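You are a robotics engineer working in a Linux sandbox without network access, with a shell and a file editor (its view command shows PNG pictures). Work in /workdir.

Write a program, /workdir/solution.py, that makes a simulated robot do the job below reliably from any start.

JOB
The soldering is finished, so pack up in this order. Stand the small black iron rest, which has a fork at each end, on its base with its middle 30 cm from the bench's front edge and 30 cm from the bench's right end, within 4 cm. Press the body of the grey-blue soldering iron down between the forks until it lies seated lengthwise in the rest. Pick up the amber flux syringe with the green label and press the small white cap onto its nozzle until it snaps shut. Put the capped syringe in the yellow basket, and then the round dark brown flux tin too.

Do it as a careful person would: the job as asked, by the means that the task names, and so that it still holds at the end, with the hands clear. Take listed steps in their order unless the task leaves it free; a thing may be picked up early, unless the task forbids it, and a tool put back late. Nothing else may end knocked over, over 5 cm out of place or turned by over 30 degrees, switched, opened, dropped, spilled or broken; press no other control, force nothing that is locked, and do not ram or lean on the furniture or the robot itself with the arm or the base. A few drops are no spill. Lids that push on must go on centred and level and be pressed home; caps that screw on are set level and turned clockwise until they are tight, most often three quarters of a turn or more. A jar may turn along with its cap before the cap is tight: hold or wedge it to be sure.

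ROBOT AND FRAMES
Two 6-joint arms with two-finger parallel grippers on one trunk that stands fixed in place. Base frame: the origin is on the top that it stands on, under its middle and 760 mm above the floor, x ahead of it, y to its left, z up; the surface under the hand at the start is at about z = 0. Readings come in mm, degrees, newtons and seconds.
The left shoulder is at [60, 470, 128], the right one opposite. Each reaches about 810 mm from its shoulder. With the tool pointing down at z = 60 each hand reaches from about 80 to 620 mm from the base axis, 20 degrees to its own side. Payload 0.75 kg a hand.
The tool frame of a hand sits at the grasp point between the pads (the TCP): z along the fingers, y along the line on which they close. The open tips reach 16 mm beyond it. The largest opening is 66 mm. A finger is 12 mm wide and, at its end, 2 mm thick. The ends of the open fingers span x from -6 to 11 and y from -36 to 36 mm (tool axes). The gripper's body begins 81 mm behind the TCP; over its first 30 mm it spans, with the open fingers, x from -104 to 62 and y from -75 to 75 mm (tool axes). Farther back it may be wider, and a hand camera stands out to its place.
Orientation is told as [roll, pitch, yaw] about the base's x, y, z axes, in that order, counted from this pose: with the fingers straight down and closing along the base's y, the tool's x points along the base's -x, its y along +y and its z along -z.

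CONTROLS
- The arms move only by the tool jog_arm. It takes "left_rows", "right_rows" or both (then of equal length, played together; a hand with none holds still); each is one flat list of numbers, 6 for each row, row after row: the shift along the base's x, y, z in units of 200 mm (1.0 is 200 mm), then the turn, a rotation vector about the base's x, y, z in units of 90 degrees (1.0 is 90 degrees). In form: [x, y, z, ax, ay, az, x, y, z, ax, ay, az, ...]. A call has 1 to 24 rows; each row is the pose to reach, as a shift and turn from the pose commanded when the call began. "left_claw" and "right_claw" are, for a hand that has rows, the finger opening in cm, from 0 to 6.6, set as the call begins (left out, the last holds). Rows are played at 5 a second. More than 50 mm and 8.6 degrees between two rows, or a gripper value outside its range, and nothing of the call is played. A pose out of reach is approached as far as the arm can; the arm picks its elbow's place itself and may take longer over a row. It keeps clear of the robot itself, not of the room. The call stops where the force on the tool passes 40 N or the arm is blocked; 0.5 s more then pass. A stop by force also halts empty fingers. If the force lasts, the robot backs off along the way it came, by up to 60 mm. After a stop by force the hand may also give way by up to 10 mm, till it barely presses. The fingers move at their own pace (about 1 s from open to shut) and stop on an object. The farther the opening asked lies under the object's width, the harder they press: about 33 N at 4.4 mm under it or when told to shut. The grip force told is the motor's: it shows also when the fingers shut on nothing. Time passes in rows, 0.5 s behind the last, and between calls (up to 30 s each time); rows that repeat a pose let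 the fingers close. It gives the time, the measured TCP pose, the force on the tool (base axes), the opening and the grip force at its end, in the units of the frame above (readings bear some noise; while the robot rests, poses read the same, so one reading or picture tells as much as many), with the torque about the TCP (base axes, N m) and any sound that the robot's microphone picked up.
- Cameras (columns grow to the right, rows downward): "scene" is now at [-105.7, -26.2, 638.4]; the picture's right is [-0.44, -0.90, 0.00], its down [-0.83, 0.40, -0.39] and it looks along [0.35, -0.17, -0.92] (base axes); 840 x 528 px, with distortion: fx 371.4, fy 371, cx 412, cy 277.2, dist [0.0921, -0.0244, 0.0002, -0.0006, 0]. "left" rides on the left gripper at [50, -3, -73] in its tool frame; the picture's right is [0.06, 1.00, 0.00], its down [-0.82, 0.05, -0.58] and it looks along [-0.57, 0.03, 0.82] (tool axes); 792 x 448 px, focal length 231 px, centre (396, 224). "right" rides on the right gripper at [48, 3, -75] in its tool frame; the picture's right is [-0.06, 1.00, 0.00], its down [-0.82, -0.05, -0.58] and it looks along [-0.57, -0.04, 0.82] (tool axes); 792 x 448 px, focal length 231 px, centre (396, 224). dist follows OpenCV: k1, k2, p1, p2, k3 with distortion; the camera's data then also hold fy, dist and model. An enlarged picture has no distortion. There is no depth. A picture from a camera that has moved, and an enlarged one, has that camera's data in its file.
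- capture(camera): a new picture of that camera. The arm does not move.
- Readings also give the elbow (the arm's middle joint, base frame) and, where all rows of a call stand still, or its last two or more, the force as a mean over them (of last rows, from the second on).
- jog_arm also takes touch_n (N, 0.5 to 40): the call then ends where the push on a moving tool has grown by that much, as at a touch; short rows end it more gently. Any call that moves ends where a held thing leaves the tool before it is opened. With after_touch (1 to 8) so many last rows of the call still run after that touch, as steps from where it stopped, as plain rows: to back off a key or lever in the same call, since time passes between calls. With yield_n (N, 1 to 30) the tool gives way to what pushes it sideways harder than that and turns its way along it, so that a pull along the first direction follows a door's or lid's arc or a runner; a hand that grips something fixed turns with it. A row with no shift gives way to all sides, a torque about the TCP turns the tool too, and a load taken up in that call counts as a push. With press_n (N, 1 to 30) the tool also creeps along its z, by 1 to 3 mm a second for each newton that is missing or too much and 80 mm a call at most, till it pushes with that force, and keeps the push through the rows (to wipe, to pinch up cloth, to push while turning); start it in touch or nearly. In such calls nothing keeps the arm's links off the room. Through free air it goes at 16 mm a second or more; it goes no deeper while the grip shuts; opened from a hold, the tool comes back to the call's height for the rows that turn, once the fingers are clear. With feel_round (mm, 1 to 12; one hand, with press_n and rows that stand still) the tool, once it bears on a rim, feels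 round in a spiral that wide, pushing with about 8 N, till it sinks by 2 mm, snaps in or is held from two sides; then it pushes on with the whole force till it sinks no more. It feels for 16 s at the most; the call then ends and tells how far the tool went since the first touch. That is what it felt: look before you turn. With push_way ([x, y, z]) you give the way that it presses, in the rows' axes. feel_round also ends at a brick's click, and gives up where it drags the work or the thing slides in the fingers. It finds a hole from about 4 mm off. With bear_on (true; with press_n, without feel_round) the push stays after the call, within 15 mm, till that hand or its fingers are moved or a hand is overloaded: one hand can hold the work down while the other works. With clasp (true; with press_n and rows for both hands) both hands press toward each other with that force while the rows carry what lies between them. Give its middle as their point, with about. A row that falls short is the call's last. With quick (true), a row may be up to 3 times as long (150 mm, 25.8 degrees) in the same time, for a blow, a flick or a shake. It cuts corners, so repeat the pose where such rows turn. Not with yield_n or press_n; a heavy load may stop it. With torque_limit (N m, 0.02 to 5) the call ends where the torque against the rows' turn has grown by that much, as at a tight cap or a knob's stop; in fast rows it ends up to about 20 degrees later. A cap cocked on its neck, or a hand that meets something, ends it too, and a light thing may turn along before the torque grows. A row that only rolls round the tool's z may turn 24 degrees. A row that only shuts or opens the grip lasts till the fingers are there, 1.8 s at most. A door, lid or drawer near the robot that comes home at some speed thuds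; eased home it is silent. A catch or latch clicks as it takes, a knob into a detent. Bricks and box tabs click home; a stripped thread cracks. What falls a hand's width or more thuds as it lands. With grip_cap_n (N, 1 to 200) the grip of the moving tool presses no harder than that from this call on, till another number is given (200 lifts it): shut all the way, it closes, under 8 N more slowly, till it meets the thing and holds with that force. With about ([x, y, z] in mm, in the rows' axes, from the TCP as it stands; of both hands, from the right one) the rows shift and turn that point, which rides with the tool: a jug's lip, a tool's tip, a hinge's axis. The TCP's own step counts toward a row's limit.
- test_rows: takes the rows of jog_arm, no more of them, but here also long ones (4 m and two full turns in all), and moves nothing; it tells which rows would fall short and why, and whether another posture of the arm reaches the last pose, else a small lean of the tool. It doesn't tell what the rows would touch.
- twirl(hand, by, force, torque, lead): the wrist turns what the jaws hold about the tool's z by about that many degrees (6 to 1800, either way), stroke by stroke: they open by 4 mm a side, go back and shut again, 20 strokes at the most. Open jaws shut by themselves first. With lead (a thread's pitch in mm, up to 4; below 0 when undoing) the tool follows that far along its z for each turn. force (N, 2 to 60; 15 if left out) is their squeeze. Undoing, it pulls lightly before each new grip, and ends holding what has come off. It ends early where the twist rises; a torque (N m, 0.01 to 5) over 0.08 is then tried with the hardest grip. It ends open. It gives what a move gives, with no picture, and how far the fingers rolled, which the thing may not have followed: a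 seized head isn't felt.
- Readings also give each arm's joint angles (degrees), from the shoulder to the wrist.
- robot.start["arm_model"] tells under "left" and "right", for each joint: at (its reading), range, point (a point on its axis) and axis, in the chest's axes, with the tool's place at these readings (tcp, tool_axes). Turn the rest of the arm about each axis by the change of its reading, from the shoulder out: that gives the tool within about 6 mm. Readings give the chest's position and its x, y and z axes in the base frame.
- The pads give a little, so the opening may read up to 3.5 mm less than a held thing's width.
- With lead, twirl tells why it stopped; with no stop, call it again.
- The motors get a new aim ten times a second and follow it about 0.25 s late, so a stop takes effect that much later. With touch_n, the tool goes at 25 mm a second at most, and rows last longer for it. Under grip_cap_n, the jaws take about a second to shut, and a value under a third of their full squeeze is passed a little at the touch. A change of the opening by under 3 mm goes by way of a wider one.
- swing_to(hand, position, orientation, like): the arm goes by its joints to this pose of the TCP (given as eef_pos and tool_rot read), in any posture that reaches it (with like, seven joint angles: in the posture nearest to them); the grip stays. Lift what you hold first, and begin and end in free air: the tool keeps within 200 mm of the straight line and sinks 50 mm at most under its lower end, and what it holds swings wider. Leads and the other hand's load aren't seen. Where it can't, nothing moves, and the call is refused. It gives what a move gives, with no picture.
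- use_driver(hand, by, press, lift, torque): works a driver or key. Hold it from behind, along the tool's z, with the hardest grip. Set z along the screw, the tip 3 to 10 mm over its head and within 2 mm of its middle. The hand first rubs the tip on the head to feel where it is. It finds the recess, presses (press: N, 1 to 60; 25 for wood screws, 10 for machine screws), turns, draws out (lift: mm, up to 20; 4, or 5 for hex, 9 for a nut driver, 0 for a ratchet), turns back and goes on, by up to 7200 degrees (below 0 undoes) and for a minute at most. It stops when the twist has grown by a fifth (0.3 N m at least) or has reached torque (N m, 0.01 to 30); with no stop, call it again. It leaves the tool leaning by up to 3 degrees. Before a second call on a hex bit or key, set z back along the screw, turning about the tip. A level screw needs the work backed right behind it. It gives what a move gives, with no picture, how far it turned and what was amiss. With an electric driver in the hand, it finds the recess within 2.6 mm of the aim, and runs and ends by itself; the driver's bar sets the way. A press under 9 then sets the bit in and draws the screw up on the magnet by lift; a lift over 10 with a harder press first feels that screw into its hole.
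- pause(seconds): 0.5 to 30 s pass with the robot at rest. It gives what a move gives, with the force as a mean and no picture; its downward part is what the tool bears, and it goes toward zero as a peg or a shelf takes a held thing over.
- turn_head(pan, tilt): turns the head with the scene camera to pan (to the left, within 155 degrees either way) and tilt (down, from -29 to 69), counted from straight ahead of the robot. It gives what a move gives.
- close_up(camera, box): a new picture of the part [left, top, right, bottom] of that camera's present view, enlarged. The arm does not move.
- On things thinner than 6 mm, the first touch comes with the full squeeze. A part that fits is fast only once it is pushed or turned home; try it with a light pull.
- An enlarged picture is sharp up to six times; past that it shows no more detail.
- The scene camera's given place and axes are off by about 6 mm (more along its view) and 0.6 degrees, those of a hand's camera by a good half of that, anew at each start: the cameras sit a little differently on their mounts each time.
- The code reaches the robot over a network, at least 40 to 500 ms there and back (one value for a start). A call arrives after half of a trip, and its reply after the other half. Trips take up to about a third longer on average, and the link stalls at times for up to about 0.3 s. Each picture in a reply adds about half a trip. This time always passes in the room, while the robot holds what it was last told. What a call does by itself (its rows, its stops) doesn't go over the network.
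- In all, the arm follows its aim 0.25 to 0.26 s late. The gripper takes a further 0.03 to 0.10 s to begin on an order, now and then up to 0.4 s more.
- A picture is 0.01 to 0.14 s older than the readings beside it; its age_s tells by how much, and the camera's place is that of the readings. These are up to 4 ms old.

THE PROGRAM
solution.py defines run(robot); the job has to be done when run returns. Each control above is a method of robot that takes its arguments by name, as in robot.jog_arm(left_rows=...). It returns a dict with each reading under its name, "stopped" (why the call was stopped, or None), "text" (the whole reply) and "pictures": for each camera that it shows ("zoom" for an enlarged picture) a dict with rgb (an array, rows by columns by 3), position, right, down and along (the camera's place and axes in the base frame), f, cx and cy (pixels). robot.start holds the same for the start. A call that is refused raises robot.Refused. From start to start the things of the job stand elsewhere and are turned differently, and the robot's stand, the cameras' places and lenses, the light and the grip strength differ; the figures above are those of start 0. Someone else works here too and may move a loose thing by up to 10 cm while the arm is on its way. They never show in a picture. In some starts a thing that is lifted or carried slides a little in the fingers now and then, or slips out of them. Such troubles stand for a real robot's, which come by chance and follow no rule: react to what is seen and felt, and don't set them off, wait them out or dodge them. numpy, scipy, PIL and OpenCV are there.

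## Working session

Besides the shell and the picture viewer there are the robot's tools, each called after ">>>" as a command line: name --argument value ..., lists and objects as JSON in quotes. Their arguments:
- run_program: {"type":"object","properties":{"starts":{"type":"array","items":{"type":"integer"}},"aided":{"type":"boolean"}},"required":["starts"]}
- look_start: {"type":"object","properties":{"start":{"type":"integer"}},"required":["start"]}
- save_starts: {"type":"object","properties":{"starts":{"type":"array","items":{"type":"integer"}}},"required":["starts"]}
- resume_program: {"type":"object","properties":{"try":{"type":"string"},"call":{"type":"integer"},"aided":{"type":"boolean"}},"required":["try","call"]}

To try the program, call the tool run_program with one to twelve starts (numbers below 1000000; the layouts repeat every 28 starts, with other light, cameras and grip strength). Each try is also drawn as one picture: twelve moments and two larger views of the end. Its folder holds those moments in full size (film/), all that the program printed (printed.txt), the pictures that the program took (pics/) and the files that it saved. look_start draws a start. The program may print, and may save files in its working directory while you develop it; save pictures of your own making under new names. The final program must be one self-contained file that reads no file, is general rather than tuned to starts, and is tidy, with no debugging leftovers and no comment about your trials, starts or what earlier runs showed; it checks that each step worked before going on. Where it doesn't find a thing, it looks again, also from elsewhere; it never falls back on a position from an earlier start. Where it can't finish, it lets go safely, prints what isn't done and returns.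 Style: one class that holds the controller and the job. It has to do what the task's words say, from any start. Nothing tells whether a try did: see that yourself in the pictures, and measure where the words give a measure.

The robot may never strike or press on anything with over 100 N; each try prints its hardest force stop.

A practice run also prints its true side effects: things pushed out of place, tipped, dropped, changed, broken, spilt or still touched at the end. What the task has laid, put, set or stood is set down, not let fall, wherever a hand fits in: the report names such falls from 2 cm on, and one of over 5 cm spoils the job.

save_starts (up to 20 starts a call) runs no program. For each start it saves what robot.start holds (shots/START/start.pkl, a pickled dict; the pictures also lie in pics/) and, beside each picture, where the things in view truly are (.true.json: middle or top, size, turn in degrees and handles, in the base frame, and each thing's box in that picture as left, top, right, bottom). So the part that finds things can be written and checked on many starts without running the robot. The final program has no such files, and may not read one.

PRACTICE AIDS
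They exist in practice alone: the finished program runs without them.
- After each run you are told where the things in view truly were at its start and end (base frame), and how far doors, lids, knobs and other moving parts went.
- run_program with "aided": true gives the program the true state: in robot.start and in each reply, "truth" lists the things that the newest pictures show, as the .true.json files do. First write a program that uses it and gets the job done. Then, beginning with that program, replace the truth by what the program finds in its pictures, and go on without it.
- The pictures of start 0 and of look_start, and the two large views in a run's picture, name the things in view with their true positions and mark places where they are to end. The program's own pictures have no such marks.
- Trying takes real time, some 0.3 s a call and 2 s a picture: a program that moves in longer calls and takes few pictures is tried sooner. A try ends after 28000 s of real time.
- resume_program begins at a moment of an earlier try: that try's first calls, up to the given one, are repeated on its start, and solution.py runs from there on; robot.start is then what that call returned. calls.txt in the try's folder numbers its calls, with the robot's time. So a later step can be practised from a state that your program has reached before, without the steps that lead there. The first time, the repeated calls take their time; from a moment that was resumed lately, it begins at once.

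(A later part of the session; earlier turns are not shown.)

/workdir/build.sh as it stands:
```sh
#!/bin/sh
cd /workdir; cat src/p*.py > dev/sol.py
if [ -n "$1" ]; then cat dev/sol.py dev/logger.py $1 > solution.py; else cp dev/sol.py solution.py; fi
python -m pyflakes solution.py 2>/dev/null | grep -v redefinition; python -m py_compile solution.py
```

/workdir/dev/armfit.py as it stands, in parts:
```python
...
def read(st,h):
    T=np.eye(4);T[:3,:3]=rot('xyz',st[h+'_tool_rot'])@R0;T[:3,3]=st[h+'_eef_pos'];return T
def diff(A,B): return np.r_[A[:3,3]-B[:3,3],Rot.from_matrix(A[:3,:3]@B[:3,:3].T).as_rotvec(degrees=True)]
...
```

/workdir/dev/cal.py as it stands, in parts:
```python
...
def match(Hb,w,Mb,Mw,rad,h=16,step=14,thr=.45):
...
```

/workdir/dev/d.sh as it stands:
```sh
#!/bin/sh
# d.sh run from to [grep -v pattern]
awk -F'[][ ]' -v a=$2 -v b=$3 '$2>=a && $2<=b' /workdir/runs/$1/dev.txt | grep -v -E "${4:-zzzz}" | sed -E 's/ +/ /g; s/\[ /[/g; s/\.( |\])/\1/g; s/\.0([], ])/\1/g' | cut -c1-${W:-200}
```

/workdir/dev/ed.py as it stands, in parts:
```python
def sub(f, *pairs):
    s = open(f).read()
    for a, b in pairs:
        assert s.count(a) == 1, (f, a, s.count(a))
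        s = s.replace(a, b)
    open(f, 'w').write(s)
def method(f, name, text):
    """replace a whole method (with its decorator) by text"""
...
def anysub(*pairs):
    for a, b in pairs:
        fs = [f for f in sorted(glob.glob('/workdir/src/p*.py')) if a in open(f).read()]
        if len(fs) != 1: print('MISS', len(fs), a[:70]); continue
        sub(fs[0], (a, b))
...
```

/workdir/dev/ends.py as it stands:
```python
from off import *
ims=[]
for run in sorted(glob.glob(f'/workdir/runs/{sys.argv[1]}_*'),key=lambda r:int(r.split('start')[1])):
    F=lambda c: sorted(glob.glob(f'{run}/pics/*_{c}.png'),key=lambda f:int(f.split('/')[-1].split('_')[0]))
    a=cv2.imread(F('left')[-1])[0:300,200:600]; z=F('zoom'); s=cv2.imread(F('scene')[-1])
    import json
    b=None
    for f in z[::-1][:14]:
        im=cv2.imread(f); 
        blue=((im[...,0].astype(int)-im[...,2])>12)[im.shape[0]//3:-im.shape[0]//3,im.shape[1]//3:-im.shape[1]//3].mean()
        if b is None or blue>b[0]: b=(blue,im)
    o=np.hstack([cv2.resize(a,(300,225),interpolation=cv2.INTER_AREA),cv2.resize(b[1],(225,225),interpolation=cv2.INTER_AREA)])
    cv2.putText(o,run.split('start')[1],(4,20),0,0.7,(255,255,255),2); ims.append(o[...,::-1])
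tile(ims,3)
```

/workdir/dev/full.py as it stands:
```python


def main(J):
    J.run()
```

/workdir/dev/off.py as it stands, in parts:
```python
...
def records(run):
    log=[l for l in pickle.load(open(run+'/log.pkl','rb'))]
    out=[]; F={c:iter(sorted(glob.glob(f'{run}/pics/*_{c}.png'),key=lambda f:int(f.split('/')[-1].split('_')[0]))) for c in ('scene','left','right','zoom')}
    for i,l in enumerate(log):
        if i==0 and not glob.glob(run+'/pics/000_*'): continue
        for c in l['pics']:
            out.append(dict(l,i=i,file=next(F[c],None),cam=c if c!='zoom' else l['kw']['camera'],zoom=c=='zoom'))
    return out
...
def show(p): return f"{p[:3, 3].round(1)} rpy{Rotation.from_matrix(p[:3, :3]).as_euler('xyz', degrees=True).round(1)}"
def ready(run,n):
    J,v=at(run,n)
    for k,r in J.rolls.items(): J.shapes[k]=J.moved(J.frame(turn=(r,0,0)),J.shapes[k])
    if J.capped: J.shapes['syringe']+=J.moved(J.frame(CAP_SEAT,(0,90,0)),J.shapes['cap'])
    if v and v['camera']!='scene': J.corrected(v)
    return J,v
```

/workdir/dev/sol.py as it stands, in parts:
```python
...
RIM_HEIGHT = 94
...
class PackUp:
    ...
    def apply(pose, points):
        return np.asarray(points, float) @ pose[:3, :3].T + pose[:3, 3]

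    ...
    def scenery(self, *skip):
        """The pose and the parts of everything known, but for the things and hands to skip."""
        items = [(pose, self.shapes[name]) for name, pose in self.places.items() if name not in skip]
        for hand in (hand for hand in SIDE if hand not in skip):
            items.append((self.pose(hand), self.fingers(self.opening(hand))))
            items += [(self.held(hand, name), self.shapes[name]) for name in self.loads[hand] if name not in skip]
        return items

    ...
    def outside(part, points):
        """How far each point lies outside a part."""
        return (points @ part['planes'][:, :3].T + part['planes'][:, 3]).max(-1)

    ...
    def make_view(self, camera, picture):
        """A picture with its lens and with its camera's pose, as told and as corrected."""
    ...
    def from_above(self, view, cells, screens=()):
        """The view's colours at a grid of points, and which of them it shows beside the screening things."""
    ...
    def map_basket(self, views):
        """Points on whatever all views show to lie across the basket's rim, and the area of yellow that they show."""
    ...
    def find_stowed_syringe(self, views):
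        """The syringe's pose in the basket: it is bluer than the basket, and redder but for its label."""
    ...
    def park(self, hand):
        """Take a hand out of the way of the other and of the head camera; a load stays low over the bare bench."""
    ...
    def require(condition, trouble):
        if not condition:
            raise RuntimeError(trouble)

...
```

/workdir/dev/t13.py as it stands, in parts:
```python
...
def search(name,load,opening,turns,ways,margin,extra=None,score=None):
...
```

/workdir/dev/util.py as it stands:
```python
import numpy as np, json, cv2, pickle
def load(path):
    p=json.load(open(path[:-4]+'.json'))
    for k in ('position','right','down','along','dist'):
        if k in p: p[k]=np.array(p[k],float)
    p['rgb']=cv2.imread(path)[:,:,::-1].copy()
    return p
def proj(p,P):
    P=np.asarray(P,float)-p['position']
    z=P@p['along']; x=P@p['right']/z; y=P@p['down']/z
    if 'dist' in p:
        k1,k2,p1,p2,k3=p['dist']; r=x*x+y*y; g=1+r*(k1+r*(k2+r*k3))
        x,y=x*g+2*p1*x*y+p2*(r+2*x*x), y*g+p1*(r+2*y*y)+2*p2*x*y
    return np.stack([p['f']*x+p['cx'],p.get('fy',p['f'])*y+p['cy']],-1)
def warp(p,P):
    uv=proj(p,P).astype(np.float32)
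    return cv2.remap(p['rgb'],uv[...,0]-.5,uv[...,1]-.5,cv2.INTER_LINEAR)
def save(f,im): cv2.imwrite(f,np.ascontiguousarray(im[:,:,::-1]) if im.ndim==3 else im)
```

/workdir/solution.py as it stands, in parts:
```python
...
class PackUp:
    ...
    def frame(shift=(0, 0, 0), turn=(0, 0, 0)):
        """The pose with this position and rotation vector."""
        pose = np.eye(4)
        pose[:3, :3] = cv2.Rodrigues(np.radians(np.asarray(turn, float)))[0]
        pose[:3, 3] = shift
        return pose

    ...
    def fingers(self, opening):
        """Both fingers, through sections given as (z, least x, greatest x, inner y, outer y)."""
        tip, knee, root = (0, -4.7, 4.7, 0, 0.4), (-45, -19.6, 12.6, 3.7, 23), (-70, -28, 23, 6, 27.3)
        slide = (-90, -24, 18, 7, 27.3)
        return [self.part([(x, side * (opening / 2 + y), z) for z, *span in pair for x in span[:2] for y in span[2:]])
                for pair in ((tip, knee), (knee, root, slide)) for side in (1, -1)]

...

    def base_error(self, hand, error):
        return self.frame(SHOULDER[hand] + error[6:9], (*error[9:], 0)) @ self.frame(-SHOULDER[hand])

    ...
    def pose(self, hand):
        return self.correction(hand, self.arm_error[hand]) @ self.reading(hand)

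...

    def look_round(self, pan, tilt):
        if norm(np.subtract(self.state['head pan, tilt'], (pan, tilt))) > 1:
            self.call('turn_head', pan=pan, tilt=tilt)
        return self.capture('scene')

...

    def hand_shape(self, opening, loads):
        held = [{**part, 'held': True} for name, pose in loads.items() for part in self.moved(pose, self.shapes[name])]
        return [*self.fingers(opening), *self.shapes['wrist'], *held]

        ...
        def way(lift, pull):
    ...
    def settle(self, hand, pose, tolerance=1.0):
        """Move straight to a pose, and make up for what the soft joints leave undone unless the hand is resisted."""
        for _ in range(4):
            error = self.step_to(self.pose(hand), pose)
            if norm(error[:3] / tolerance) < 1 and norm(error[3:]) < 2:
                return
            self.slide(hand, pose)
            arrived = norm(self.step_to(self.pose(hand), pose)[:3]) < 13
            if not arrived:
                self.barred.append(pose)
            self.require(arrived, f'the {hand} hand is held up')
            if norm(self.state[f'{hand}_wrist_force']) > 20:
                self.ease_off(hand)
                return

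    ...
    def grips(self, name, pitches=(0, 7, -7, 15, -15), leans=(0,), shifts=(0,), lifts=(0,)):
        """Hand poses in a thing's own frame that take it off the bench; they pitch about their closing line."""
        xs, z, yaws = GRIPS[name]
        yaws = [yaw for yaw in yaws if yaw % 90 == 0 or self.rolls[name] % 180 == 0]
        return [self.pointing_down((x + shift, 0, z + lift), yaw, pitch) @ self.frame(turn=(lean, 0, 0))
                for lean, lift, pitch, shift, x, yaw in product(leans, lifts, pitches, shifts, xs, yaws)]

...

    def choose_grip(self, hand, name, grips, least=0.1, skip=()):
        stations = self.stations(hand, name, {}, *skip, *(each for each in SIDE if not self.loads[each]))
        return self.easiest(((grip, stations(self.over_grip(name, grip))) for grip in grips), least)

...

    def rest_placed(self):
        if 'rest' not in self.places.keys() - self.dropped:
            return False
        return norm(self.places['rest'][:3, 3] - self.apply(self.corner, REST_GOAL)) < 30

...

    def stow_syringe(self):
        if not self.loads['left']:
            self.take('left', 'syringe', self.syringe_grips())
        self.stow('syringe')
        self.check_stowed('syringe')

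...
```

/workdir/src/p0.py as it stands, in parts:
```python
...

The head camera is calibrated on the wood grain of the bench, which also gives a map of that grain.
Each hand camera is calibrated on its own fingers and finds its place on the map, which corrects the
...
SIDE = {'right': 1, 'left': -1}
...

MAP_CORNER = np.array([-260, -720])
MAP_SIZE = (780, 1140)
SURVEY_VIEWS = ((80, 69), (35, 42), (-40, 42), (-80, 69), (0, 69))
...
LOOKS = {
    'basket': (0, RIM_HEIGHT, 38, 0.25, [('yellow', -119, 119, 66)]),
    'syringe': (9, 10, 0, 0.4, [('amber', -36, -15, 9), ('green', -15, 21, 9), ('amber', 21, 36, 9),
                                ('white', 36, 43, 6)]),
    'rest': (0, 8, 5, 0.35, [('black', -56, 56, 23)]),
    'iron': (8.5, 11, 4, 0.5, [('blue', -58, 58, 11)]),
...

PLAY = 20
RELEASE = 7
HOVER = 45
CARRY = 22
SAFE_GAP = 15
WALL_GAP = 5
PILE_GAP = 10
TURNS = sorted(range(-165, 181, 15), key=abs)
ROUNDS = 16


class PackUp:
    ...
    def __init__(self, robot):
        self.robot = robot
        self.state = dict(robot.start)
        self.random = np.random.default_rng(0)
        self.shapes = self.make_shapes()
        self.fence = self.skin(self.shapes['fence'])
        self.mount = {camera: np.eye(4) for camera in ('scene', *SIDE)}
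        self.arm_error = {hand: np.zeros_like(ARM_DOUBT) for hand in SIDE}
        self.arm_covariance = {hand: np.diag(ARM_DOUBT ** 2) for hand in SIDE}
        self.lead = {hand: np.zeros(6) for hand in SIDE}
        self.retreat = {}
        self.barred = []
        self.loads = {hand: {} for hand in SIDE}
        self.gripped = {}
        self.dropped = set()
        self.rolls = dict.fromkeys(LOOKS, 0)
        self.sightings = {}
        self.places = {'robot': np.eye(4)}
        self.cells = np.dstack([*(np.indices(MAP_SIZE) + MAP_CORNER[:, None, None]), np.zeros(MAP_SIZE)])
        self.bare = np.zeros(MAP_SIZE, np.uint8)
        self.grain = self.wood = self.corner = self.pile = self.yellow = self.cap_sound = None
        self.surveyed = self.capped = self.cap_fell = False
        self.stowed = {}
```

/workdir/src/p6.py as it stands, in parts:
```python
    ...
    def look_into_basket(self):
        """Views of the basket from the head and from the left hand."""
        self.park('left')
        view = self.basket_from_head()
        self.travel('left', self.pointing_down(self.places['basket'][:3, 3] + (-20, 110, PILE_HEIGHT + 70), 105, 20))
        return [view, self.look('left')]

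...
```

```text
truly, at the start (base frame, mm): soldering iron rest middle [346.0, -103.0, 14.0], turned -140.0 degrees; cordless soldering iron middle [81.0, -290.0, 9.0], turned -41.0 degrees; iron rest top [341.0, -107.0, 18.0], turned -140.0 degrees; flux syringe middle [121.0, -166.0, 9.0], turned -81.0 degrees; yellow basket middle [275.0, 120.0, 47.0], turned -90.0 degrees; burnt flux tin middle [188.0, -50.0, 5.0], turned 168.0 degrees; power bank button middle [364.0, -395.0, 19.0], slid to -0.0 (shut 0.0, open 2.0); yellow tester screwdriver middle [408.0, 471.0, 9.0], turned 40.0 degrees; charger power button middle [427.0, -282.0, 25.0], slid to -0.0 (shut 0.0, open 2.0); wireless power bank middle [445.0, -370.0, 9.0], turned -90.0 degrees; green precision screwdriver middle [475.0, 421.0, 10.0], turned -6.0 degrees; yellow precision screwdriver middle [471.0, 465.0, 10.0], turned -156.0 degrees; black SIM tray middle [461.0, 480.0, 3.0], turned 118.0 degrees; thin grey flex strip middle [470.0, 400.0, 3.0], turned -16.0 degrees; charger lid middle [486.0, -249.0, 33.0], turned to -0.0 degrees (shut 0.0, open 105.0); blue rear housing middle [426.0, 590.0, 10.0], turned 48.0 degrees
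truly, at the end (base frame, mm): soldering iron rest middle [238.0, -220.0, 14.0], turned -140.0 degrees; repair bench top [294.0, 117.0, 0.0], turned -90.0 degrees; cordless soldering iron middle [230.0, -227.0, 27.0], turned -140.0 degrees; iron rest top [234.0, -224.0, 18.0], turned -140.0 degrees; flux syringe middle [270.0, 141.0, 36.0], turned -165.0 degrees; yellow basket middle [275.0, 120.0, 47.0], turned -90.0 degrees; burnt flux tin middle [285.0, 194.0, 30.0], turned 148.0 degrees; charging board middle [280.0, -370.0, 3.0], turned -90.0 degrees; red opened phone middle [260.0, 300.0, 4.0], turned 0.0 degrees; long tweezers middle [294.0, 196.0, 98.0], turned -92.0 degrees; soldering iron power button middle [282.0, -184.0, 36.0], slid to -0.0 (shut 0.0, open 2.0); yellow tester screwdriver middle [408.0, 471.0, 9.0], turned 40.0 degrees; syringe cap middle [232.0, 128.0, 65.0], turned 137.0 degrees; dark rubber block middle [276.0, 116.0, 101.0], turned -87.0 degrees; charger power button middle [427.0, -282.0, 25.0], slid to -0.0 (shut 0.0, open 2.0); blue pry tool middle [255.0, 144.0, 9.0], turned -90.0 degrees
truly, parts that move: power bank button slides from 0 (shut) to 2 (open) mm: -0 at the start, -0 to -0 on the way, -0 at the end; charger power button slides from 0 (shut) to 2 (open) mm: -0 at the start, -0 to -0 on the way, -0 at the end; charger lid turns from 0 (shut) to 105 (open) degrees: -0 at the start, -0 to -0 on the way, -0 at the end; soldering iron power button slides from 0 (shut) to 2 (open) mm: -0 at the start, -0 to -0 on the way, -0 at the end; hot plate dial turns from -50 (shut) to 50 (open) degrees: -50 at the start, -50 to -50 on the way, -50 at the end; hot plate power button slides from 0 (shut) to 2 (open) mm: -0 at the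 start, -0 to -0 on the way, -0 at the end

start 170: the program ran to its end; ended at 638 s after 305 calls; force stops 0; side effects: none; picture: runs/042_start170/film.png
truly, at the start (base frame, mm): soldering iron rest middle [300.0, -201.0, 14.0], turned 133.0 degrees; cordless soldering iron middle [62.0, -323.0, 9.0], turned 166.0 degrees; iron rest top [296.0, -197.0, 18.0], turned 133.0 degrees; flux syringe middle [121.0, -216.0, 9.0], turned -81.0 degrees; yellow basket middle [275.0, 70.0, 47.0], turned -90.0 degrees; burnt flux tin middle [4.0, -117.0, 5.0], turned 170.0 degrees; power bank button middle [364.0, -445.0, 19.0], slid to -0.0 (shut 0.0, open 2.0); yellow tester screwdriver middle [408.0, 421.0, 9.0], turned 40.0 degrees; blue rear housing middle [426.0, 540.0, 10.0], turned 48.0 degrees; black SIM tray middle [461.0, 430.0, 3.0], turned 118.0 degrees; yellow precision screwdriver middle [471.0, 415.0, 10.0], turned -156.0 degrees; green precision screwdriver middle [475.0, 371.0, 10.0], turned -6.0 degrees; black and silver mid-frame middle [500.0, 519.0, 5.0], turned -26.0 degrees; charging board middle [280.0, -420.0, 3.0], turned -90.0 degrees; blue repair mat middle [499.0, 423.0, 5.0], turned -90.0 degrees; thin grey flex strip middle [470.0, 350.0, 3.0], turned -16.0 degrees
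truly, at the end (base frame, mm): soldering iron rest middle [237.0, -270.0, 14.0], turned 133.0 degrees; repair bench top [294.0, 67.0, 0.0], turned -90.0 degrees; cordless soldering iron middle [230.0, -262.0, 27.0], turned 132.0 degrees; iron rest top [233.0, -266.0, 18.0], turned 133.0 degrees; flux syringe middle [270.0, 96.0, 36.0], turned -170.0 degrees; yellow basket middle [275.0, 70.0, 47.0], turned -90.0 degrees; burnt flux tin middle [281.0, 137.0, 29.0], turned 1.0 degrees; soldering iron power button middle [275.0, -312.0, 36.0], slid to -0.0 (shut 0.0, open 2.0); charging board middle [280.0, -420.0, 3.0], turned -90.0 degrees; red opened phone middle [260.0, 250.0, 4.0], turned 0.0 degrees; power bank button middle [364.0, -445.0, 19.0], slid to -0.0 (shut 0.0, open 2.0); yellow tester screwdriver middle [408.0, 421.0, 9.0], turned 40.0 degrees; long tweezers middle [294.0, 146.0, 98.0], turned -92.0 degrees; charger power button middle [427.0, -332.0, 25.0], slid to -0.0 (shut 0.0, open 2.0); green precision screwdriver middle [475.0, 371.0, 10.0], turned -6.0 degrees; wireless power bank middle [445.0, -420.0, 9.0], turned -90.0 degrees
truly, parts that move: power bank button slides from 0 (shut) to 2 (open) mm: -0 at the start, -0 to -0 on the way, -0 at the end; charger power button slides from 0 (shut) to 2 (open) mm: -0 at the start, -0 to -0 on the way, -0 at the end; soldering iron power button slides from 0 (shut) to 2 (open) mm: -0 at the start, -0 to -0 on the way, -0 at the end; hot plate dial turns from -50 (shut) to 50 (open) degrees: -50 at the start, -50 to -50 on the way, -50 at the end; charger lid turns from 0 (shut) to 105 (open) degrees: -0 at the start, -0 to -0 on the way, -0 at the end; left phone screw turns from 0 (shut) to 1080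 (open) degrees: 1080 at the start, 1080 to 1080 on the way, 1080 at the end; hot plate power button slides from 0 (shut) to 2 (open) mm: -0 at the start, -0 to -0 on the way, -0 at the end
Looking again, because the syringe is not where it was

start 171: the program ran to its end; ended at 556 s after 234 calls; force stops 0; side effects: none; picture: runs/042_start171/film.png
truly, at the start (base frame, mm): soldering iron rest middle [317.0, -145.0, 14.0], turned -31.0 degrees; cordless soldering iron middle [26.0, -193.0, 9.0], turned 94.0 degrees; iron rest top [322.0, -148.0, 18.0], turned -31.0 degrees; flux syringe middle [121.0, -166.0, 9.0], turned -81.0 degrees; yellow basket middle [275.0, 120.0, 47.0], turned -90.0 degrees; burnt flux tin middle [113.0, -42.0, 5.0], turned -107.0 degrees; power bank button middle [364.0, -395.0, 19.0], slid to -0.0 (shut 0.0, open 2.0); yellow tester screwdriver middle [408.0, 471.0, 9.0], turned 40.0 degrees; green precision screwdriver middle [475.0, 421.0, 10.0], turned -6.0 degrees; yellow precision screwdriver middle [471.0, 465.0, 10.0], turned -156.0 degrees; black SIM tray middle [461.0, 480.0, 3.0], turned 118.0 degrees; charging board middle [280.0, -370.0, 3.0], turned -90.0 degrees; thin grey flex strip middle [470.0, 400.0, 3.0], turned -16.0 degrees; blue rear housing middle [426.0, 590.0, 10.0], turned 48.0 degrees; wireless power bank middle [445.0, -370.0, 9.0], turned -90.0 degrees; charger power button middle [427.0, -282.0, 25.0], slid to -0.0 (shut 0.0, open 2.0)
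truly, at the end (base frame, mm): soldering iron rest middle [237.0, -222.0, 14.0], turned -46.0 degrees; repair bench top [294.0, 117.0, 0.0], turned -90.0 degrees; cordless soldering iron middle [244.0, -230.0, 27.0], turned -46.0 degrees; iron rest top [241.0, -226.0, 18.0], turned -46.0 degrees; flux syringe middle [270.0, 142.0, 36.0], turned -167.0 degrees; yellow basket middle [274.0, 120.0, 47.0], turned -90.0 degrees; burnt flux tin middle [284.0, 186.0, 29.0], turned 6.0 degrees; red opened phone middle [260.0, 300.0, 4.0], turned 0.0 degrees; charging board middle [280.0, -370.0, 3.0], turned -90.0 degrees; long tweezers middle [294.0, 196.0, 98.0], turned -92.0 degrees; soldering iron power button middle [197.0, -181.0, 36.0], slid to -0.0 (shut 0.0, open 2.0); yellow tester screwdriver middle [408.0, 471.0, 9.0], turned 40.0 degrees; syringe cap middle [232.0, 130.0, 65.0], turned 107.0 degrees; dark rubber block middle [276.0, 115.0, 101.0], turned -87.0 degrees; blue pry tool middle [254.0, 144.0, 9.0], turned -89.0 degrees; charger power button middle [427.0, -282.0, 25.0], slid to -0.0 (shut 0.0, open 2.0)
truly, parts that move: power bank button slides from 0 (shut) to 2 (open) mm: -0 at the start, -0 to -0 on the way, -0 at the end; charger power button slides from 0 (shut) to 2 (open) mm: -0 at the start, -0 to -0 on the way, -0 at the end; soldering iron power button slides from 0 (shut) to 2 (open) mm: -0 at the start, -0 to -0 on the way, -0 at the end; hot plate dial turns from -50 (shut) to 50 (open) degrees: -50 at the start, -50 to -50 on the way, -50 at the end; hot plate power button slides from 0 (shut) to 2 (open) mm: -0 at the start, -0 to -0 on the way, -0 at the end; charger lid turns from 0 (shut) to 105 (open) degrees: -0 at the start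, -0 to -0 on the way, -0 at the end; left phone screw turns from 0 (shut) to 1080 (open) degrees: 1080 at the start, 1080 to 1080 on the way, 1080 at the end

start 172: the program ran to its end; ended at 610 s after 294 calls; force stops 0; side effects: none; picture: runs/042_start172/film.png
truly, at the start (base frame, mm): soldering iron rest middle [315.0, -252.0, 14.0], turned -57.0 degrees; repair bench top [294.0, 118.0, 0.0], turned -90.0 degrees; cordless soldering iron middle [62.0, -297.0, 9.0], turned -87.0 degrees; iron rest top [318.0, -257.0, 18.0], turned -57.0 degrees; flux syringe middle [121.0, -166.0, 9.0], turned -81.0 degrees; yellow basket middle [274.0, 120.0, 47.0], turned -90.0 degrees; burnt flux tin middle [34.0, 91.0, 5.0], turned 162.0 degrees; yellow tester screwdriver middle [408.0, 471.0, 9.0], turned 40.0 degrees; green precision screwdriver middle [475.0, 421.0, 10.0], turned -6.0 degrees; black SIM tray middle [461.0, 480.0, 3.0], turned 118.0 degrees; blue rear housing middle [426.0, 590.0, 10.0], turned 48.0 degrees; long tweezers middle [294.0, 196.0, 98.0], turned -92.0 degrees; power bank button middle [364.0, -395.0, 19.0], slid to -0.0 (shut 0.0, open 2.0); charging board middle [280.0, -370.0, 3.0], turned -90.0 degrees; red opened phone middle [260.0, 300.0, 4.0], turned 0.0 degrees; yellow precision screwdriver middle [471.0, 465.0, 10.0], turned -156.0 degrees
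truly, at the end (base frame, mm): soldering iron rest middle [237.0, -220.0, 14.0], turned -54.0 degrees; repair bench top [294.0, 118.0, 0.0], turned -90.0 degrees; cordless soldering iron middle [245.0, -228.0, 27.0], turned -54.0 degrees; iron rest top [241.0, -225.0, 18.0], turned -54.0 degrees; flux syringe middle [269.0, 145.0, 36.0], turned -161.0 degrees; yellow basket middle [274.0, 120.0, 47.0], turned -90.0 degrees; burnt flux tin middle [285.0, 189.0, 29.0], turned 166.0 degrees; charging board middle [280.0, -370.0, 3.0], turned -90.0 degrees; red opened phone middle [260.0, 300.0, 4.0], turned 0.0 degrees; long tweezers middle [294.0, 196.0, 98.0], turned -92.0 degrees; soldering iron power button middle [205.0, -174.0, 36.0], slid to -0.0 (shut 0.0, open 2.0); yellow tester screwdriver middle [408.0, 471.0, 9.0], turned 40.0 degrees; syringe cap middle [232.0, 129.0, 64.0], turned 112.0 degrees; dark rubber block middle [276.0, 116.0, 101.0], turned -87.0 degrees; charger power button middle [427.0, -282.0, 25.0], slid to -0.0 (shut 0.0, open 2.0); blue pry tool middle [259.0, 144.0, 9.0], turned -89.0 degrees
truly, parts that move: power bank button slides from 0 (shut) to 2 (open) mm: -0 at the start, -0 to -0 on the way, -0 at the end; charger power button slides from 0 (shut) to 2 (open) mm: -0 at the start, -0 to -0 on the way, -0 at the end; left phone screw turns from 0 (shut) to 1080 (open) degrees: 1080 at the start, 1080 to 1080 on the way, 1080 at the end; soldering iron power button slides from 0 (shut) to 2 (open) mm: -0 at the start, -0 to -0 on the way, -0 at the end; hot plate dial turns from -50 (shut) to 50 (open) degrees: -50 at the start, -50 to -50 on the way, -50 at the end; charger lid turns from 0 (shut) to 105 (open) degrees: -0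 at the start, -0 to -0 on the way, -0 at the end; right phone screw turns from 0 (shut) to 1080 (open) degrees: 1080 at the start, 1080 to 1080 on the way, 1080 at the end; hot plate power button slides from 0 (shut) to 2 (open) mm: -0 at the start, -0 to -0 on the way, -0 at the end
Looking again, because the right arm was stopped in row 9 (right hand): the held thing left the tool; the commanded pose is now the measured one
Looking again, because the right arm was stopped in row 8 (right hand): the held thing left the tool; the commanded pose is now the measured one

start 174: the program ran to its end; ended at 466 s after 222 calls; force stops 0; side effects: none; picture: runs/042_start174/film.png
truly, at the start (base frame, mm): soldering iron rest middle [365.0, -101.0, 14.0], turned -138.0 degrees; repair bench top [294.0, 117.0, 0.0], turned -90.0 degrees; cordless soldering iron middle [110.0, -303.0, 9.0], turned -90.0 degrees; iron rest top [361.0, -105.0, 18.0], turned -138.0 degrees; flux syringe middle [121.0, -166.0, 9.0], turned -81.0 degrees; yellow basket middle [275.0, 120.0, 47.0], turned -90.0 degrees; burnt flux tin middle [146.0, -30.0, 5.0], turned -56.0 degrees; charging board middle [280.0, -370.0, 3.0], turned -90.0 degrees; power bank button middle [364.0, -395.0, 19.0], slid to -0.0 (shut 0.0, open 2.0); yellow tester screwdriver middle [408.0, 471.0, 9.0], turned 40.0 degrees; charger power button middle [427.0, -282.0, 25.0], slid to -0.0 (shut 0.0, open 2.0); soldering iron power button middle [110.0, -235.0, 18.0], slid to -0.0 (shut 0.0, open 2.0); green precision screwdriver middle [475.0, 421.0, 10.0], turned -6.0 degrees; wireless power bank middle [445.0, -370.0, 9.0], turned -90.0 degrees; black SIM tray middle [461.0,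 480.0, 3.0], turned 118.0 degrees; blue rear housing middle [426.0, 590.0, 10.0], turned 48.0 degrees
truly, at the end (base frame, mm): soldering iron rest middle [238.0, -220.0, 14.0], turned -138.0 degrees; repair bench top [294.0, 117.0, 0.0], turned -90.0 degrees; cordless soldering iron middle [228.0, -228.0, 27.0], turned -138.0 degrees; iron rest top [233.0, -224.0, 18.0], turned -138.0 degrees; flux syringe middle [270.0, 146.0, 20.0], turned -139.0 degrees; yellow basket middle [275.0, 120.0, 47.0], turned -90.0 degrees; burnt flux tin middle [280.0, 195.0, 30.0], turned -174.0 degrees; red opened phone middle [260.0, 300.0, 4.0], turned 0.0 degrees; charging board middle [280.0, -370.0, 3.0], turned -90.0 degrees; long tweezers middle [294.0, 196.0, 98.0], turned -92.0 degrees; soldering iron power button middle [278.0, -183.0, 36.0], slid to -0.0 (shut 0.0, open 2.0); yellow tester screwdriver middle [408.0, 471.0, 9.0], turned 40.0 degrees; dark rubber block middle [276.0, 115.0, 101.0], turned -87.0 degrees; blue pry tool middle [255.0, 144.0, 9.0], turned -90.0 degrees; charger power button middle [427.0, -282.0, 25.0], slid to -0.0 (shut 0.0, open 2.0); wireless power bank middle [445.0, -370.0, 9.0], turned -90.0 degrees
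truly, parts that move: power bank button slides from 0 (shut) to 2 (open) mm: -0 at the start, -0 to -0 on the way, -0 at the end; charger power button slides from 0 (shut) to 2 (open) mm: -0 at the start, -0 to -0 on the way, -0 at the end; soldering iron power button slides from 0 (shut) to 2 (open) mm: -0 at the start, -0 to -0 on the way, -0 at the end; charger lid turns from 0 (shut) to 105 (open) degrees: -0 at the start, -0 to -0 on the way, -0 at the end; hot plate dial turns from -50 (shut) to 50 (open) degrees: -50 at the start, -50 to -50 on the way, -50 at the end; hot plate power button slides from 0 (shut) to 2 (open) mm: -0 at the start, -0 to -0 on the way, -0 at the end
```

```bash
cd /workdir; grep -c test_rows runs/042_*/calls.txt | tr '\n' ' '; grep -h "heard" runs/042_*/dev.txt | grep -v "heard: snap" | cut -c1-150; grep -c feel_round runs/042_*/calls.txt | head -1; grep -c "first touch" runs/042_*/dev.txt | tr '\n' ' '; W=170 dev/d.sh 042_start162 170 216 'register|confirm True'; python dev/ends.py 042
```

```text
runs/042_start161/calls.txt:1 runs/042_start162/calls.txt:1 runs/042_start163/calls.txt:2 runs/042_start164/calls.txt:1 runs/042_start165/calls.txt:1 runs/042_start167/calls.txt:1 runs/042_start168/calls.txt:1 runs/042_start169/calls.txt:1 runs/042_start170/calls.txt:1 runs/042_start171/calls.txt:1 runs/042_start172/calls.txt:1 runs/042_start174/calls.txt:1 runs/042_start161/calls.txt:0
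runs/042_start161/dev.txt:1 runs/042_start162/dev.txt:1 runs/042_start163/dev.txt:1 runs/042_start164/dev.txt:1 runs/042_start165/dev.txt:1 runs/042_start167/dev.txt:1 runs/042_start168/dev.txt:1 runs/042_start169/dev.txt:1 runs/042_start170/dev.txt:1 runs/042_start171/dev.txt:1 runs/042_start172/dev.txt:1 runs/042_start174/dev.txt:1 [170 t412] slide right [-2.4 0.5 -21.7] left [1.4 -0.8 -0.1 0.3 -0.1 -0.3] F [1, 2.3, 6.1] 
[171 t412] fit place tin q (0.78,) at [97 23 4] moved [-0.2 -0 -0.4 0 -0 -0 ]
[172 t416] slide right [1.3 -1 -21.5] left [0.7 0.5 -0.3 -0.2 -0 -0.2] F [-0.2, 3.4, 5.8] 
[173 t418] claw right 0 -> 51.7 32.8 at [96.3 21.6 0.6]
[174 t420] slide right [0 0 22] left [-1 -1.5 0.5 0.1 0.1 -0.2] F [-0.2, 0.2, -8.4] 
[175 t420] fit load tin q (18, 0.83, 0.83, 0.76) at [98 24 26] moved [0.2 -0.6 0.3 0 -0.3 0 ]
[177 t431] claw left 30 -> 30 0 at [229.9 364.1 179.1]
[180 t443] travel right [240 -95 40] rpy[180 48.7 -20.1] q [44 32 91 43 85 -131] left [-1.6 -1.3 0.1 -0.2 0.3 0.3]
[183 t454] travel left [203.5 -80.3 80.3] rpy[131.1 -0.1 69.9] q [91 35 78 -54 61 6] left [-0.1 -0.3 -0.2 -0.1 0.1 -0.2]
[184 t454] fit load tin q (18, 0.85, 0.85, 0.83) at [247 -95 42] moved [0.2 0.1 -0.6 0.1 -0.5 0 ]
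[186 t460] slide left [32.3 -11.9 -30 ] left [0.3 -0.3 -0.3 0.3 -0.2 0.1] F [-1.4, 17, 2.7] 
[187 t462] claw left 0 -> 8.8 33 at [237.7 -93 51 ]
[188 t464] claw right 66 -> 65.7 0.1 at [244.2 -92.9 39.4]
[189 t467] slide right [31.5 -12.1 29.8] left [1.3 -0.4 0.7 -0.1 0.1 -0.5] F [-2, -0.1, -7.4] 
[191 t475] travel right [230 -360 178.2] rpy[-180 0 -147] q [33 -29 124 0 85 -0] left [0 0.3 -0 0.7 -0.2 0 ]
[191 t475] deepest tin 318 -15 [267.4 184.3 47.5] rpy[180 -10 0] [269.7 184.3 34.7]
[193 t500] jog_arm TEXT ['stopped in row 19 (left hand): the held thing left the tool; the commanded pose is now the measured one'] stopped in row 19 (left hand): the hel
[193 t500] TROUBLE the left arm was stopped in row 19 (left hand): the held thing left the tool; the commanded pose is now the measured one
[194 t502] slide right [0.6 1.5 0.2] left [0.4 -0.3 0.1 -0.2 -0.3 0.2] F [1.7, 3.3, 0.3] 
[195 t504] claw left 17 -> 17 0.1 at [235.7 183.5 175.5]
[196 t507] slide left [0 0 45] left [-1.4 2 0.6 -0.2 -0 -0 ] F [0.6, -1, -8.6] 
[198 t515] travel left [230 360 178.2] rpy[180 0 147] q [33 -29 124 -0 85 -0] left [0 1.5 -1.8 -1.4 -0.7 0.1]
[200 t515] fit spot True basket q (4, 0.48, 0.56, 0.56) at [276 119 0]
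[215 t541] cpu 135.132479079
```

View /workdir/pics/a.jpg

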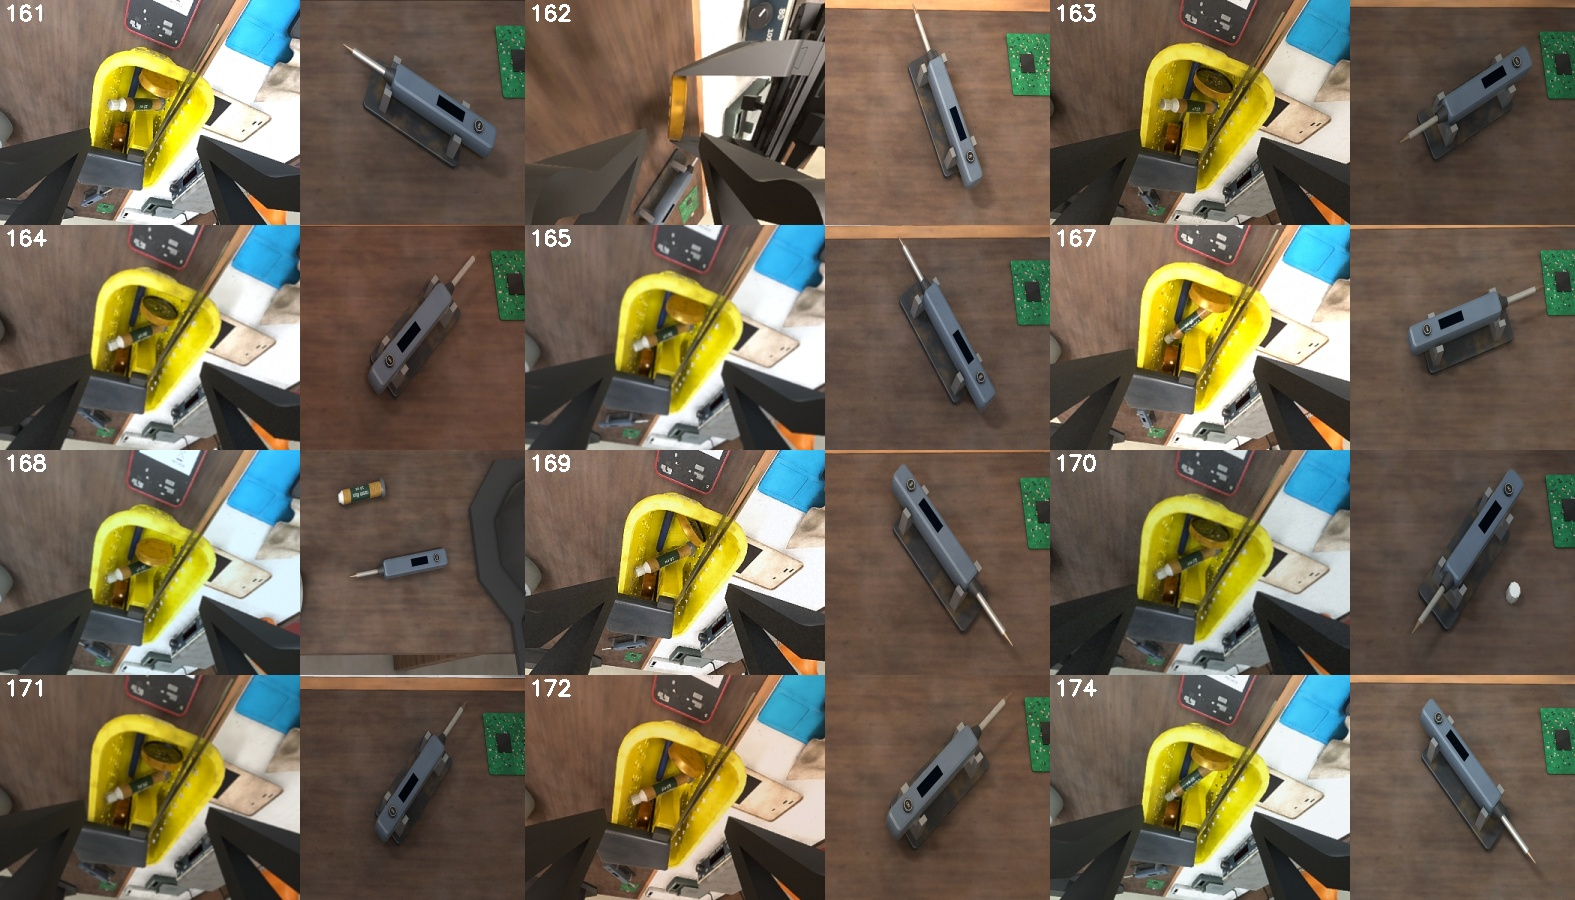

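```bash
cd /workdir; cat > dev/t100.py <<'EOF'
from off import *
import re as RE
def areas(J,views):
    level, cells = RIM_HEIGHT + 6, J.apply(inv(J.places['basket']), J.cells[::2, ::2]) * (1, 1, 0)
    beyond = J.outside(J.shapes['basket'][-1], cells + (0, 0, RIM_HEIGHT)); out=[]
    for view in views:
        rgb, shown = J.from_above(view, J.cells[::2, ::2] + (0, 0, level), J.scenery(*J.places))
        yellowness = (rgb[..., :2].min(-1) - rgb[..., 2]) * shown * (beyond < 45)
        yellow = yellowness >= 0.5 * np.percentile(yellowness[beyond < 1], 90)
        red=np.log((rgb[...,0]+10)/(rgb[...,1]+10))[yellow&(beyond<1)]; red-=np.median(red)
        out.append([4*len(red),4*(red<0.08).sum(),4*(red<0.12).sum()])
    return np.array(out)
for f in sorted(glob.glob('runs/029_start*/dev.txt')+glob.glob('runs/03[248]_start*/dev.txt')+glob.glob('runs/042_start*/dev.txt'))[int(sys.argv[1])::2]:
    ns=[int(m[1]) for l in open(f) if (m:=RE.match(r'\[(\d+) t\d+\] +yellow 2',l))]
    run=f.split('/')[1]
    if len(ns)!=3: continue
    R=records('/workdir/runs/'+run); A=[]
    for n in ns:
        J,v=ready(run,n); z=[r for r in R if r['i']<n and r['zoom']][-1]
        A.append(areas(J,[J.make_view('scene',load(z['file'])),v]))
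    d=-np.diff(A,axis=0)
    print(run,'syr',d[0].sum(0),'tin',d[1].sum(0),d[1][:,1],flush=True)
EOF
(python dev/t100.py 0 > /tmp/t0.txt 2>&1 & python dev/t100.py 1 > /tmp/t1.txt 2>&1; wait); cat /tmp/t0.txt /tmp/t1.txt | sed 's/  */ /g; s/_start/ /' | sort
```

```text
029 84 syr [1224 1220 1240] tin [2112 2232 2100] [1132 1100]
029 85 syr [1200 1196 1220] tin [1612 2124 1920] [1380 744]
029 86 syr [1568 1540 1572] tin [1784 2388 2256] [1216 1172]
029 87 syr [1612 1612 1616] tin [2080 2676 2620] [1668 1008]
029 88 syr [1404 1436 1412] tin [ 936 1224 1140] [640 584]
029 89 syr [2264 2272 2264] tin [1120 1300 1296] [584 716]
029 90 syr [1424 1444 1420] tin [ 988 1640 1704] [1260 380]
029 91 syr [1868 1908 1872] tin [2020 2508 2380] [1344 1164]
029 92 syr [1516 1520 1520] tin [1760 1772 1772] [940 832]
029 93 syr [1064 1080 1068] tin [ 524 1160 1052] [724 436]
029 94 syr [1796 1796 1816] tin [1136 1920 1776] [1140 780]
029 95 syr [1436 2220 1476] tin [ 960 744 1416] [752 -8]
032 102 syr [1536 1504 1536] tin [ 952 1120 1088] [716 404]
032 105 syr [1324 1448 1320] tin [1224 1792 1836] [1236 556]
032 107 syr [1624 1644 1624] tin [1508 1520 1512] [996 524]
032 108 syr [1176 1364 1204] tin [1008 1692 1708] [884 808]
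032 109 syr [1796 1796 1800] tin [1696 2172 2152] [1364 808]
032 96 syr [1632 1648 1632] tin [2248 2264 2252] [1264 1000]
034 110 syr [1824 1844 1848] tin [ 956 2712 2404] [1760 952]
034 111 syr [1172 1208 1172] tin [1408 1604 1580] [1076 528]
034 112 syr [1660 1756 1660] tin [1648 1904 1808] [956 948]
034 113 syr [1796 1812 1804] tin [ 732 1488 1348] [1032 456]
034 114 syr [1148 1188 1136] tin [1352 2012 1952] [ 980 1032]
034 115 syr [1580 1568 1588] tin [1428 1908 1872] [1432 476]
034 116 syr [1812 1808 1824] tin [1172 1512 1548] [1156 356]
034 117 syr [1620 1504 1632] tin [ 600 1176 996] [564 612]
034 118 syr [1636 1640 1644] tin [1340 1576 1528] [840 736]
034 119 syr [1676 1616 1712] tin [1156 1772 1528] [1248 524]
034 120 syr [1472 1488 1472] tin [ 272 1204 1160] [612 592]
038 152 syr [1928 1916 1932] tin [ 164 1228 1076] [1212 16]
038 153 syr [1840 1896 1840] tin [2088 2076 2088] [1376 700]
038 154 syr [1436 1364 1468] tin [ 736 1600 1656] [672 928]
038 155 syr [1448 1492 1448] tin [ 660 1476 1472] [916 560]
038 156 syr [1900 1828 1908] tin [ 108 1308 1260] [840 468]
038 158 syr [1640 1656 1640] tin [1636 2068 2092] [1544 524]
038 159 syr [1564 1536 1556] tin [ 384 1196 1244] [788 408]
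038 160 syr [2040 2084 2044] tin [ 564 2456 2232] [1748 708]
038 166 syr [1644 1676 1664] tin [ 788 1588 1580] [864 724]
038 173 syr [1064 1092 1072] tin [1452 2012 1988] [1000 1012]
038 179 syr [1492 1584 1496] tin [1552 2108 1960] [1428 680]
042 161 syr [1712 1740 1708] tin [1328 2068 2024] [1052 1016]
042 163 syr [1824 1820 1812] tin [1056 1680 1452] [944 736]
042 164 syr [2000 1912 1996] tin [ 736 1224 1032] [496 728]
042 165 syr [2068 2124 2080] tin [ 112 1032 968] [1016 16]
042 167 syr [1488 0 588] tin [1208 240 1692] [ 1260 -1020]
042 168 syr [1820 1848 1832] tin [ 360 1364 1344] [876 488]
042 169 syr [1636 1516 1640] tin [1812 2084 2152] [1644 440]
042 170 syr [1612 1600 1616] tin [ 616 1264 952] [752 512]
042 171 syr [1728 1764 1728] tin [1248 1828 1564] [ 812 1016]
042 172 syr [1844 1864 1892] tin [ 572 1508 1376] [1096 412]
042 174 syr [1464 1508 1464] tin [1548 1932 1924] [1472 460]
```

```bash
cd /workdir; cp -r src old/src_m; cat > dev/x.py <<'EOF'
from ed import *
anysub(("""and the area of yellow that they show.\"\"\"""","""and the area of yellow that each shows.\"\"\""""),
("        pile, area = beyond < 45, 0\n","        pile, areas = beyond < 45, []\n"),
("""            area += 4 * yellow[beyond < 1].sum()
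""","""            redness = np.log(rgb[yellow & (beyond < 1)] + 10) @ (1, -1, 0)
            areas.append(4 * np.sum(redness < np.median(redness) + 0.14))
"""),
("for mask, height in layers]), area\n","for mask, height in layers]), np.array(areas)\n"),
("""                self.stowed.pop(name, None)
""","""                self.stowed.pop(name, None)
        for name in self.dropped & self.stowed.keys():
            self.check_stowed(name)
"""))
method('src/p6.py','check_stowed','''
    def check_stowed(self, name):
        """See that more of the basket's inside is covered than before, and measure how the syringe has come to lie."""
        views = self.look_into_basket()
        _, yellow = self.map_basket(views)
        if (self.yellow - yellow).max() < 200:
            del self.stowed[name]
        self.require(name in self.stowed, f'the {name} is not seen in the basket')
        if name == 'syringe':
            self.stowed[name] = self.find_stowed_syringe(views)
        self.yellow = yellow
        self.dropped.discard(name)
        self.park('left')
''')
EOF
python dev/x.py; awk 'length>120' src/*.py; ./build.sh dev/full.py
python - <<'EOF'
s=open('/workdir/dev/t100.py').read()
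s=s.replace("A.append(areas(J,[J.make_view('scene',load(z['file'])),v]))","A.append(J.map_basket([J.make_view('scene',load(z['file'])),v])[1])").replace("print(run,'syr',d[0].sum(0),'tin',d[1].sum(0),d[1][:,1],flush=True)","print(d[0].max(),d[1].max(),run,flush=True)")
open('/workdir/dev/t101.py','w').write(s)
EOF
(python dev/t101.py 0 > /tmp/t0.txt 2>&1 & python dev/t101.py 1 > /tmp/t1.txt 2>&1; wait); cat /tmp/t0.txt /tmp/t1.txt | sort -n | head -4;  cat /tmp/t0.txt /tmp/t1.txt | sort -n -k2 | head -4
```

```text
544 672 029_start93
584 976 038_start173
592 1060 034_start111
616 1328 029_start85
972 460 042_start170
756 580 029_start88
780 580 034_start120
828 600 034_start117
```

```bash
cd /workdir; cat > dev/x.py <<'EOF'
from ed import *
import re,glob
docs={
'stepped':"The pose after a shift and a turn about its own origin, both in base axes.",
'backed':"A hand's pose, drawn back along its fingers.",
'part':"The convex part that encloses the points.",
'make_shapes':"The things, each in its own frame, and the robot; 'hollow' is the space inside the basket.",
'base_error':"How an error of an arm's model shifts and tilts the arm as a whole.",
'pose':"The hand's pose as its camera has corrected it.",
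'held':"The pose of a hand's load.",
'look_round':"A view from the head, turned that way.",
'project':"The pixels at which a view shows the points.",
'look':"A view from a hand, by which the hand's pose is corrected too.",
'best':"Of fits, each a pose and its quality, the best one.",
'enlarge':"A close-up of a thing that the view shows at about a pose.",
'find':"Say if the head finds a thing as it looks round, and note its place.",
'hand_shape':"The parts of a hand and of its loads, in the hand's frame.",
'ease_off':"Bring the commands back to where the joints are, so that the hand no longer presses.",
'choose_grip':"The grip that leaves a hand the most room, given that idle hands will make way; or None.",
'pick':"Take a thing off the bench with a grip, and see how it lies in the hand.",
'take':"Take a thing with the best of these grips.",
'calibrate':"Calibrate a hand over the bare bench, turning it if that fails.",
'rest_placed':"Say if the rest was last seen at its place.",
'seated':"Say if the iron was last seen lengthwise and right down in the rest.",
'stow_syringe':"Stow the capped syringe, which the left hand usually still holds.",
}
for name,doc in docs.items():
    hits=[]
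    for f in glob.glob('src/p*.py'):
        s=open(f).read(); m=re.search(r'\n    def '+name+r'\([^\n]*\):\n(?!        """)',s)
        if m: hits.append(f); open(f,'w').write(s[:m.end()]+f'        """{doc}"""\n'+s[m.end():])
    if len(hits)!=1: print(name,hits)
sub('src/p0.py',("""PLAY = 20
RELEASE = 7
HOVER = 45
CARRY = 22
SAFE_GAP = 15
WALL_GAP = 5
PILE_GAP = 10
TURNS = sorted(range(-165, 181, 15), key=abs)
ROUNDS = 16
""","""PLAY = 20  # how much wider than a thing the fingers open to take it from the other hand
RELEASE = 7  # how far they open to let go where room is short
HOVER = 45  # the height from which a hand first measures a thing
CARRY = 22  # the height to which a load is lifted
SAFE_GAP = 15
WALL_GAP = 5
PILE_GAP = 10
TURNS = sorted(range(-165, 181, 15), key=abs)
ROUNDS = 16  # how often the job is taken up, at most
"""),
("""        self.lead = {hand: np.zeros(6) for hand in SIDE}
        self.retreat = {}
        self.barred = []
        self.loads = {hand: {} for hand in SIDE}
        self.gripped = {}
        self.dropped = set()
        self.rolls = dict.fromkeys(LOOKS, 0)
        self.sightings = {}
        self.places = {'robot': np.eye(4)}
        self.cells = np.dstack([*(np.indices(MAP_SIZE) + MAP_CORNER[:, None, None]), np.zeros(MAP_SIZE)])
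        self.bare = np.zeros(MAP_SIZE, np.uint8)
        self.grain = self.wood = self.corner = self.pile = self.yellow = self.cap_sound = None
        self.surveyed = self.capped = self.cap_fell = False
        self.stowed = {}
""","""
        self.lead = {hand: np.zeros(6) for hand in SIDE}  # how far each joint's command is ahead of it
        self.retreat = {}  # where each hand backs off to after trouble
        self.barred = []  # poses that a hand has failed to reach
        self.loads = {hand: {} for hand in SIDE}  # poses of the held things, in their hands' frames
        self.gripped = {}  # the width that each hand has shut on

        self.cells = np.dstack([*(np.indices(MAP_SIZE) + MAP_CORNER[:, None, None]), np.zeros(MAP_SIZE)])
        self.bare = np.zeros(MAP_SIZE, np.uint8)
        self.grain = self.wood = self.corner = self.pile = self.yellow = None
        self.places = {'robot': np.eye(4)}  # poses of what stands or lies on the bench
        self.sightings = {}  # the view in which each thing was found, till it is measured from close by
        self.dropped = set()  # things that may have landed any way up
        self.rolls = dict.fromkeys(LOOKS, 0)

        self.surveyed = self.capped = self.cap_fell = False
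        self.cap_sound = None
        self.stowed = {}  # poses of the things put into the basket, in its frame
"""),
("MAP_CORNER = np.array([-260, -720])\n","# The map of the bench has cells of 1 mm; a view from the head is given as its pan and tilt.\nMAP_CORNER = np.array([-260, -720])\n"))
EOF
python dev/x.py; awk 'length>120' src/*.py; ./build.sh; python - <<'EOF'
import re
s=open('/workdir/solution.py').read()
for n in re.findall(r'^([A-Z_]+) =',s,re.M):
    if len(re.findall(r'\b'+n+r'\b',s))<2: print('unused',n)
for n in re.findall(r'def (\w+)',s):
    if len(re.findall(r'\b'+n+r'\b',s))<2: print('unused',n)
EOF
python -m pyflakes solution.py 2>&1 | head; python -c "import solution"; ./build.sh dev/full.py
```

```text
unused __init__
python3.13: No module named pyflakes
```

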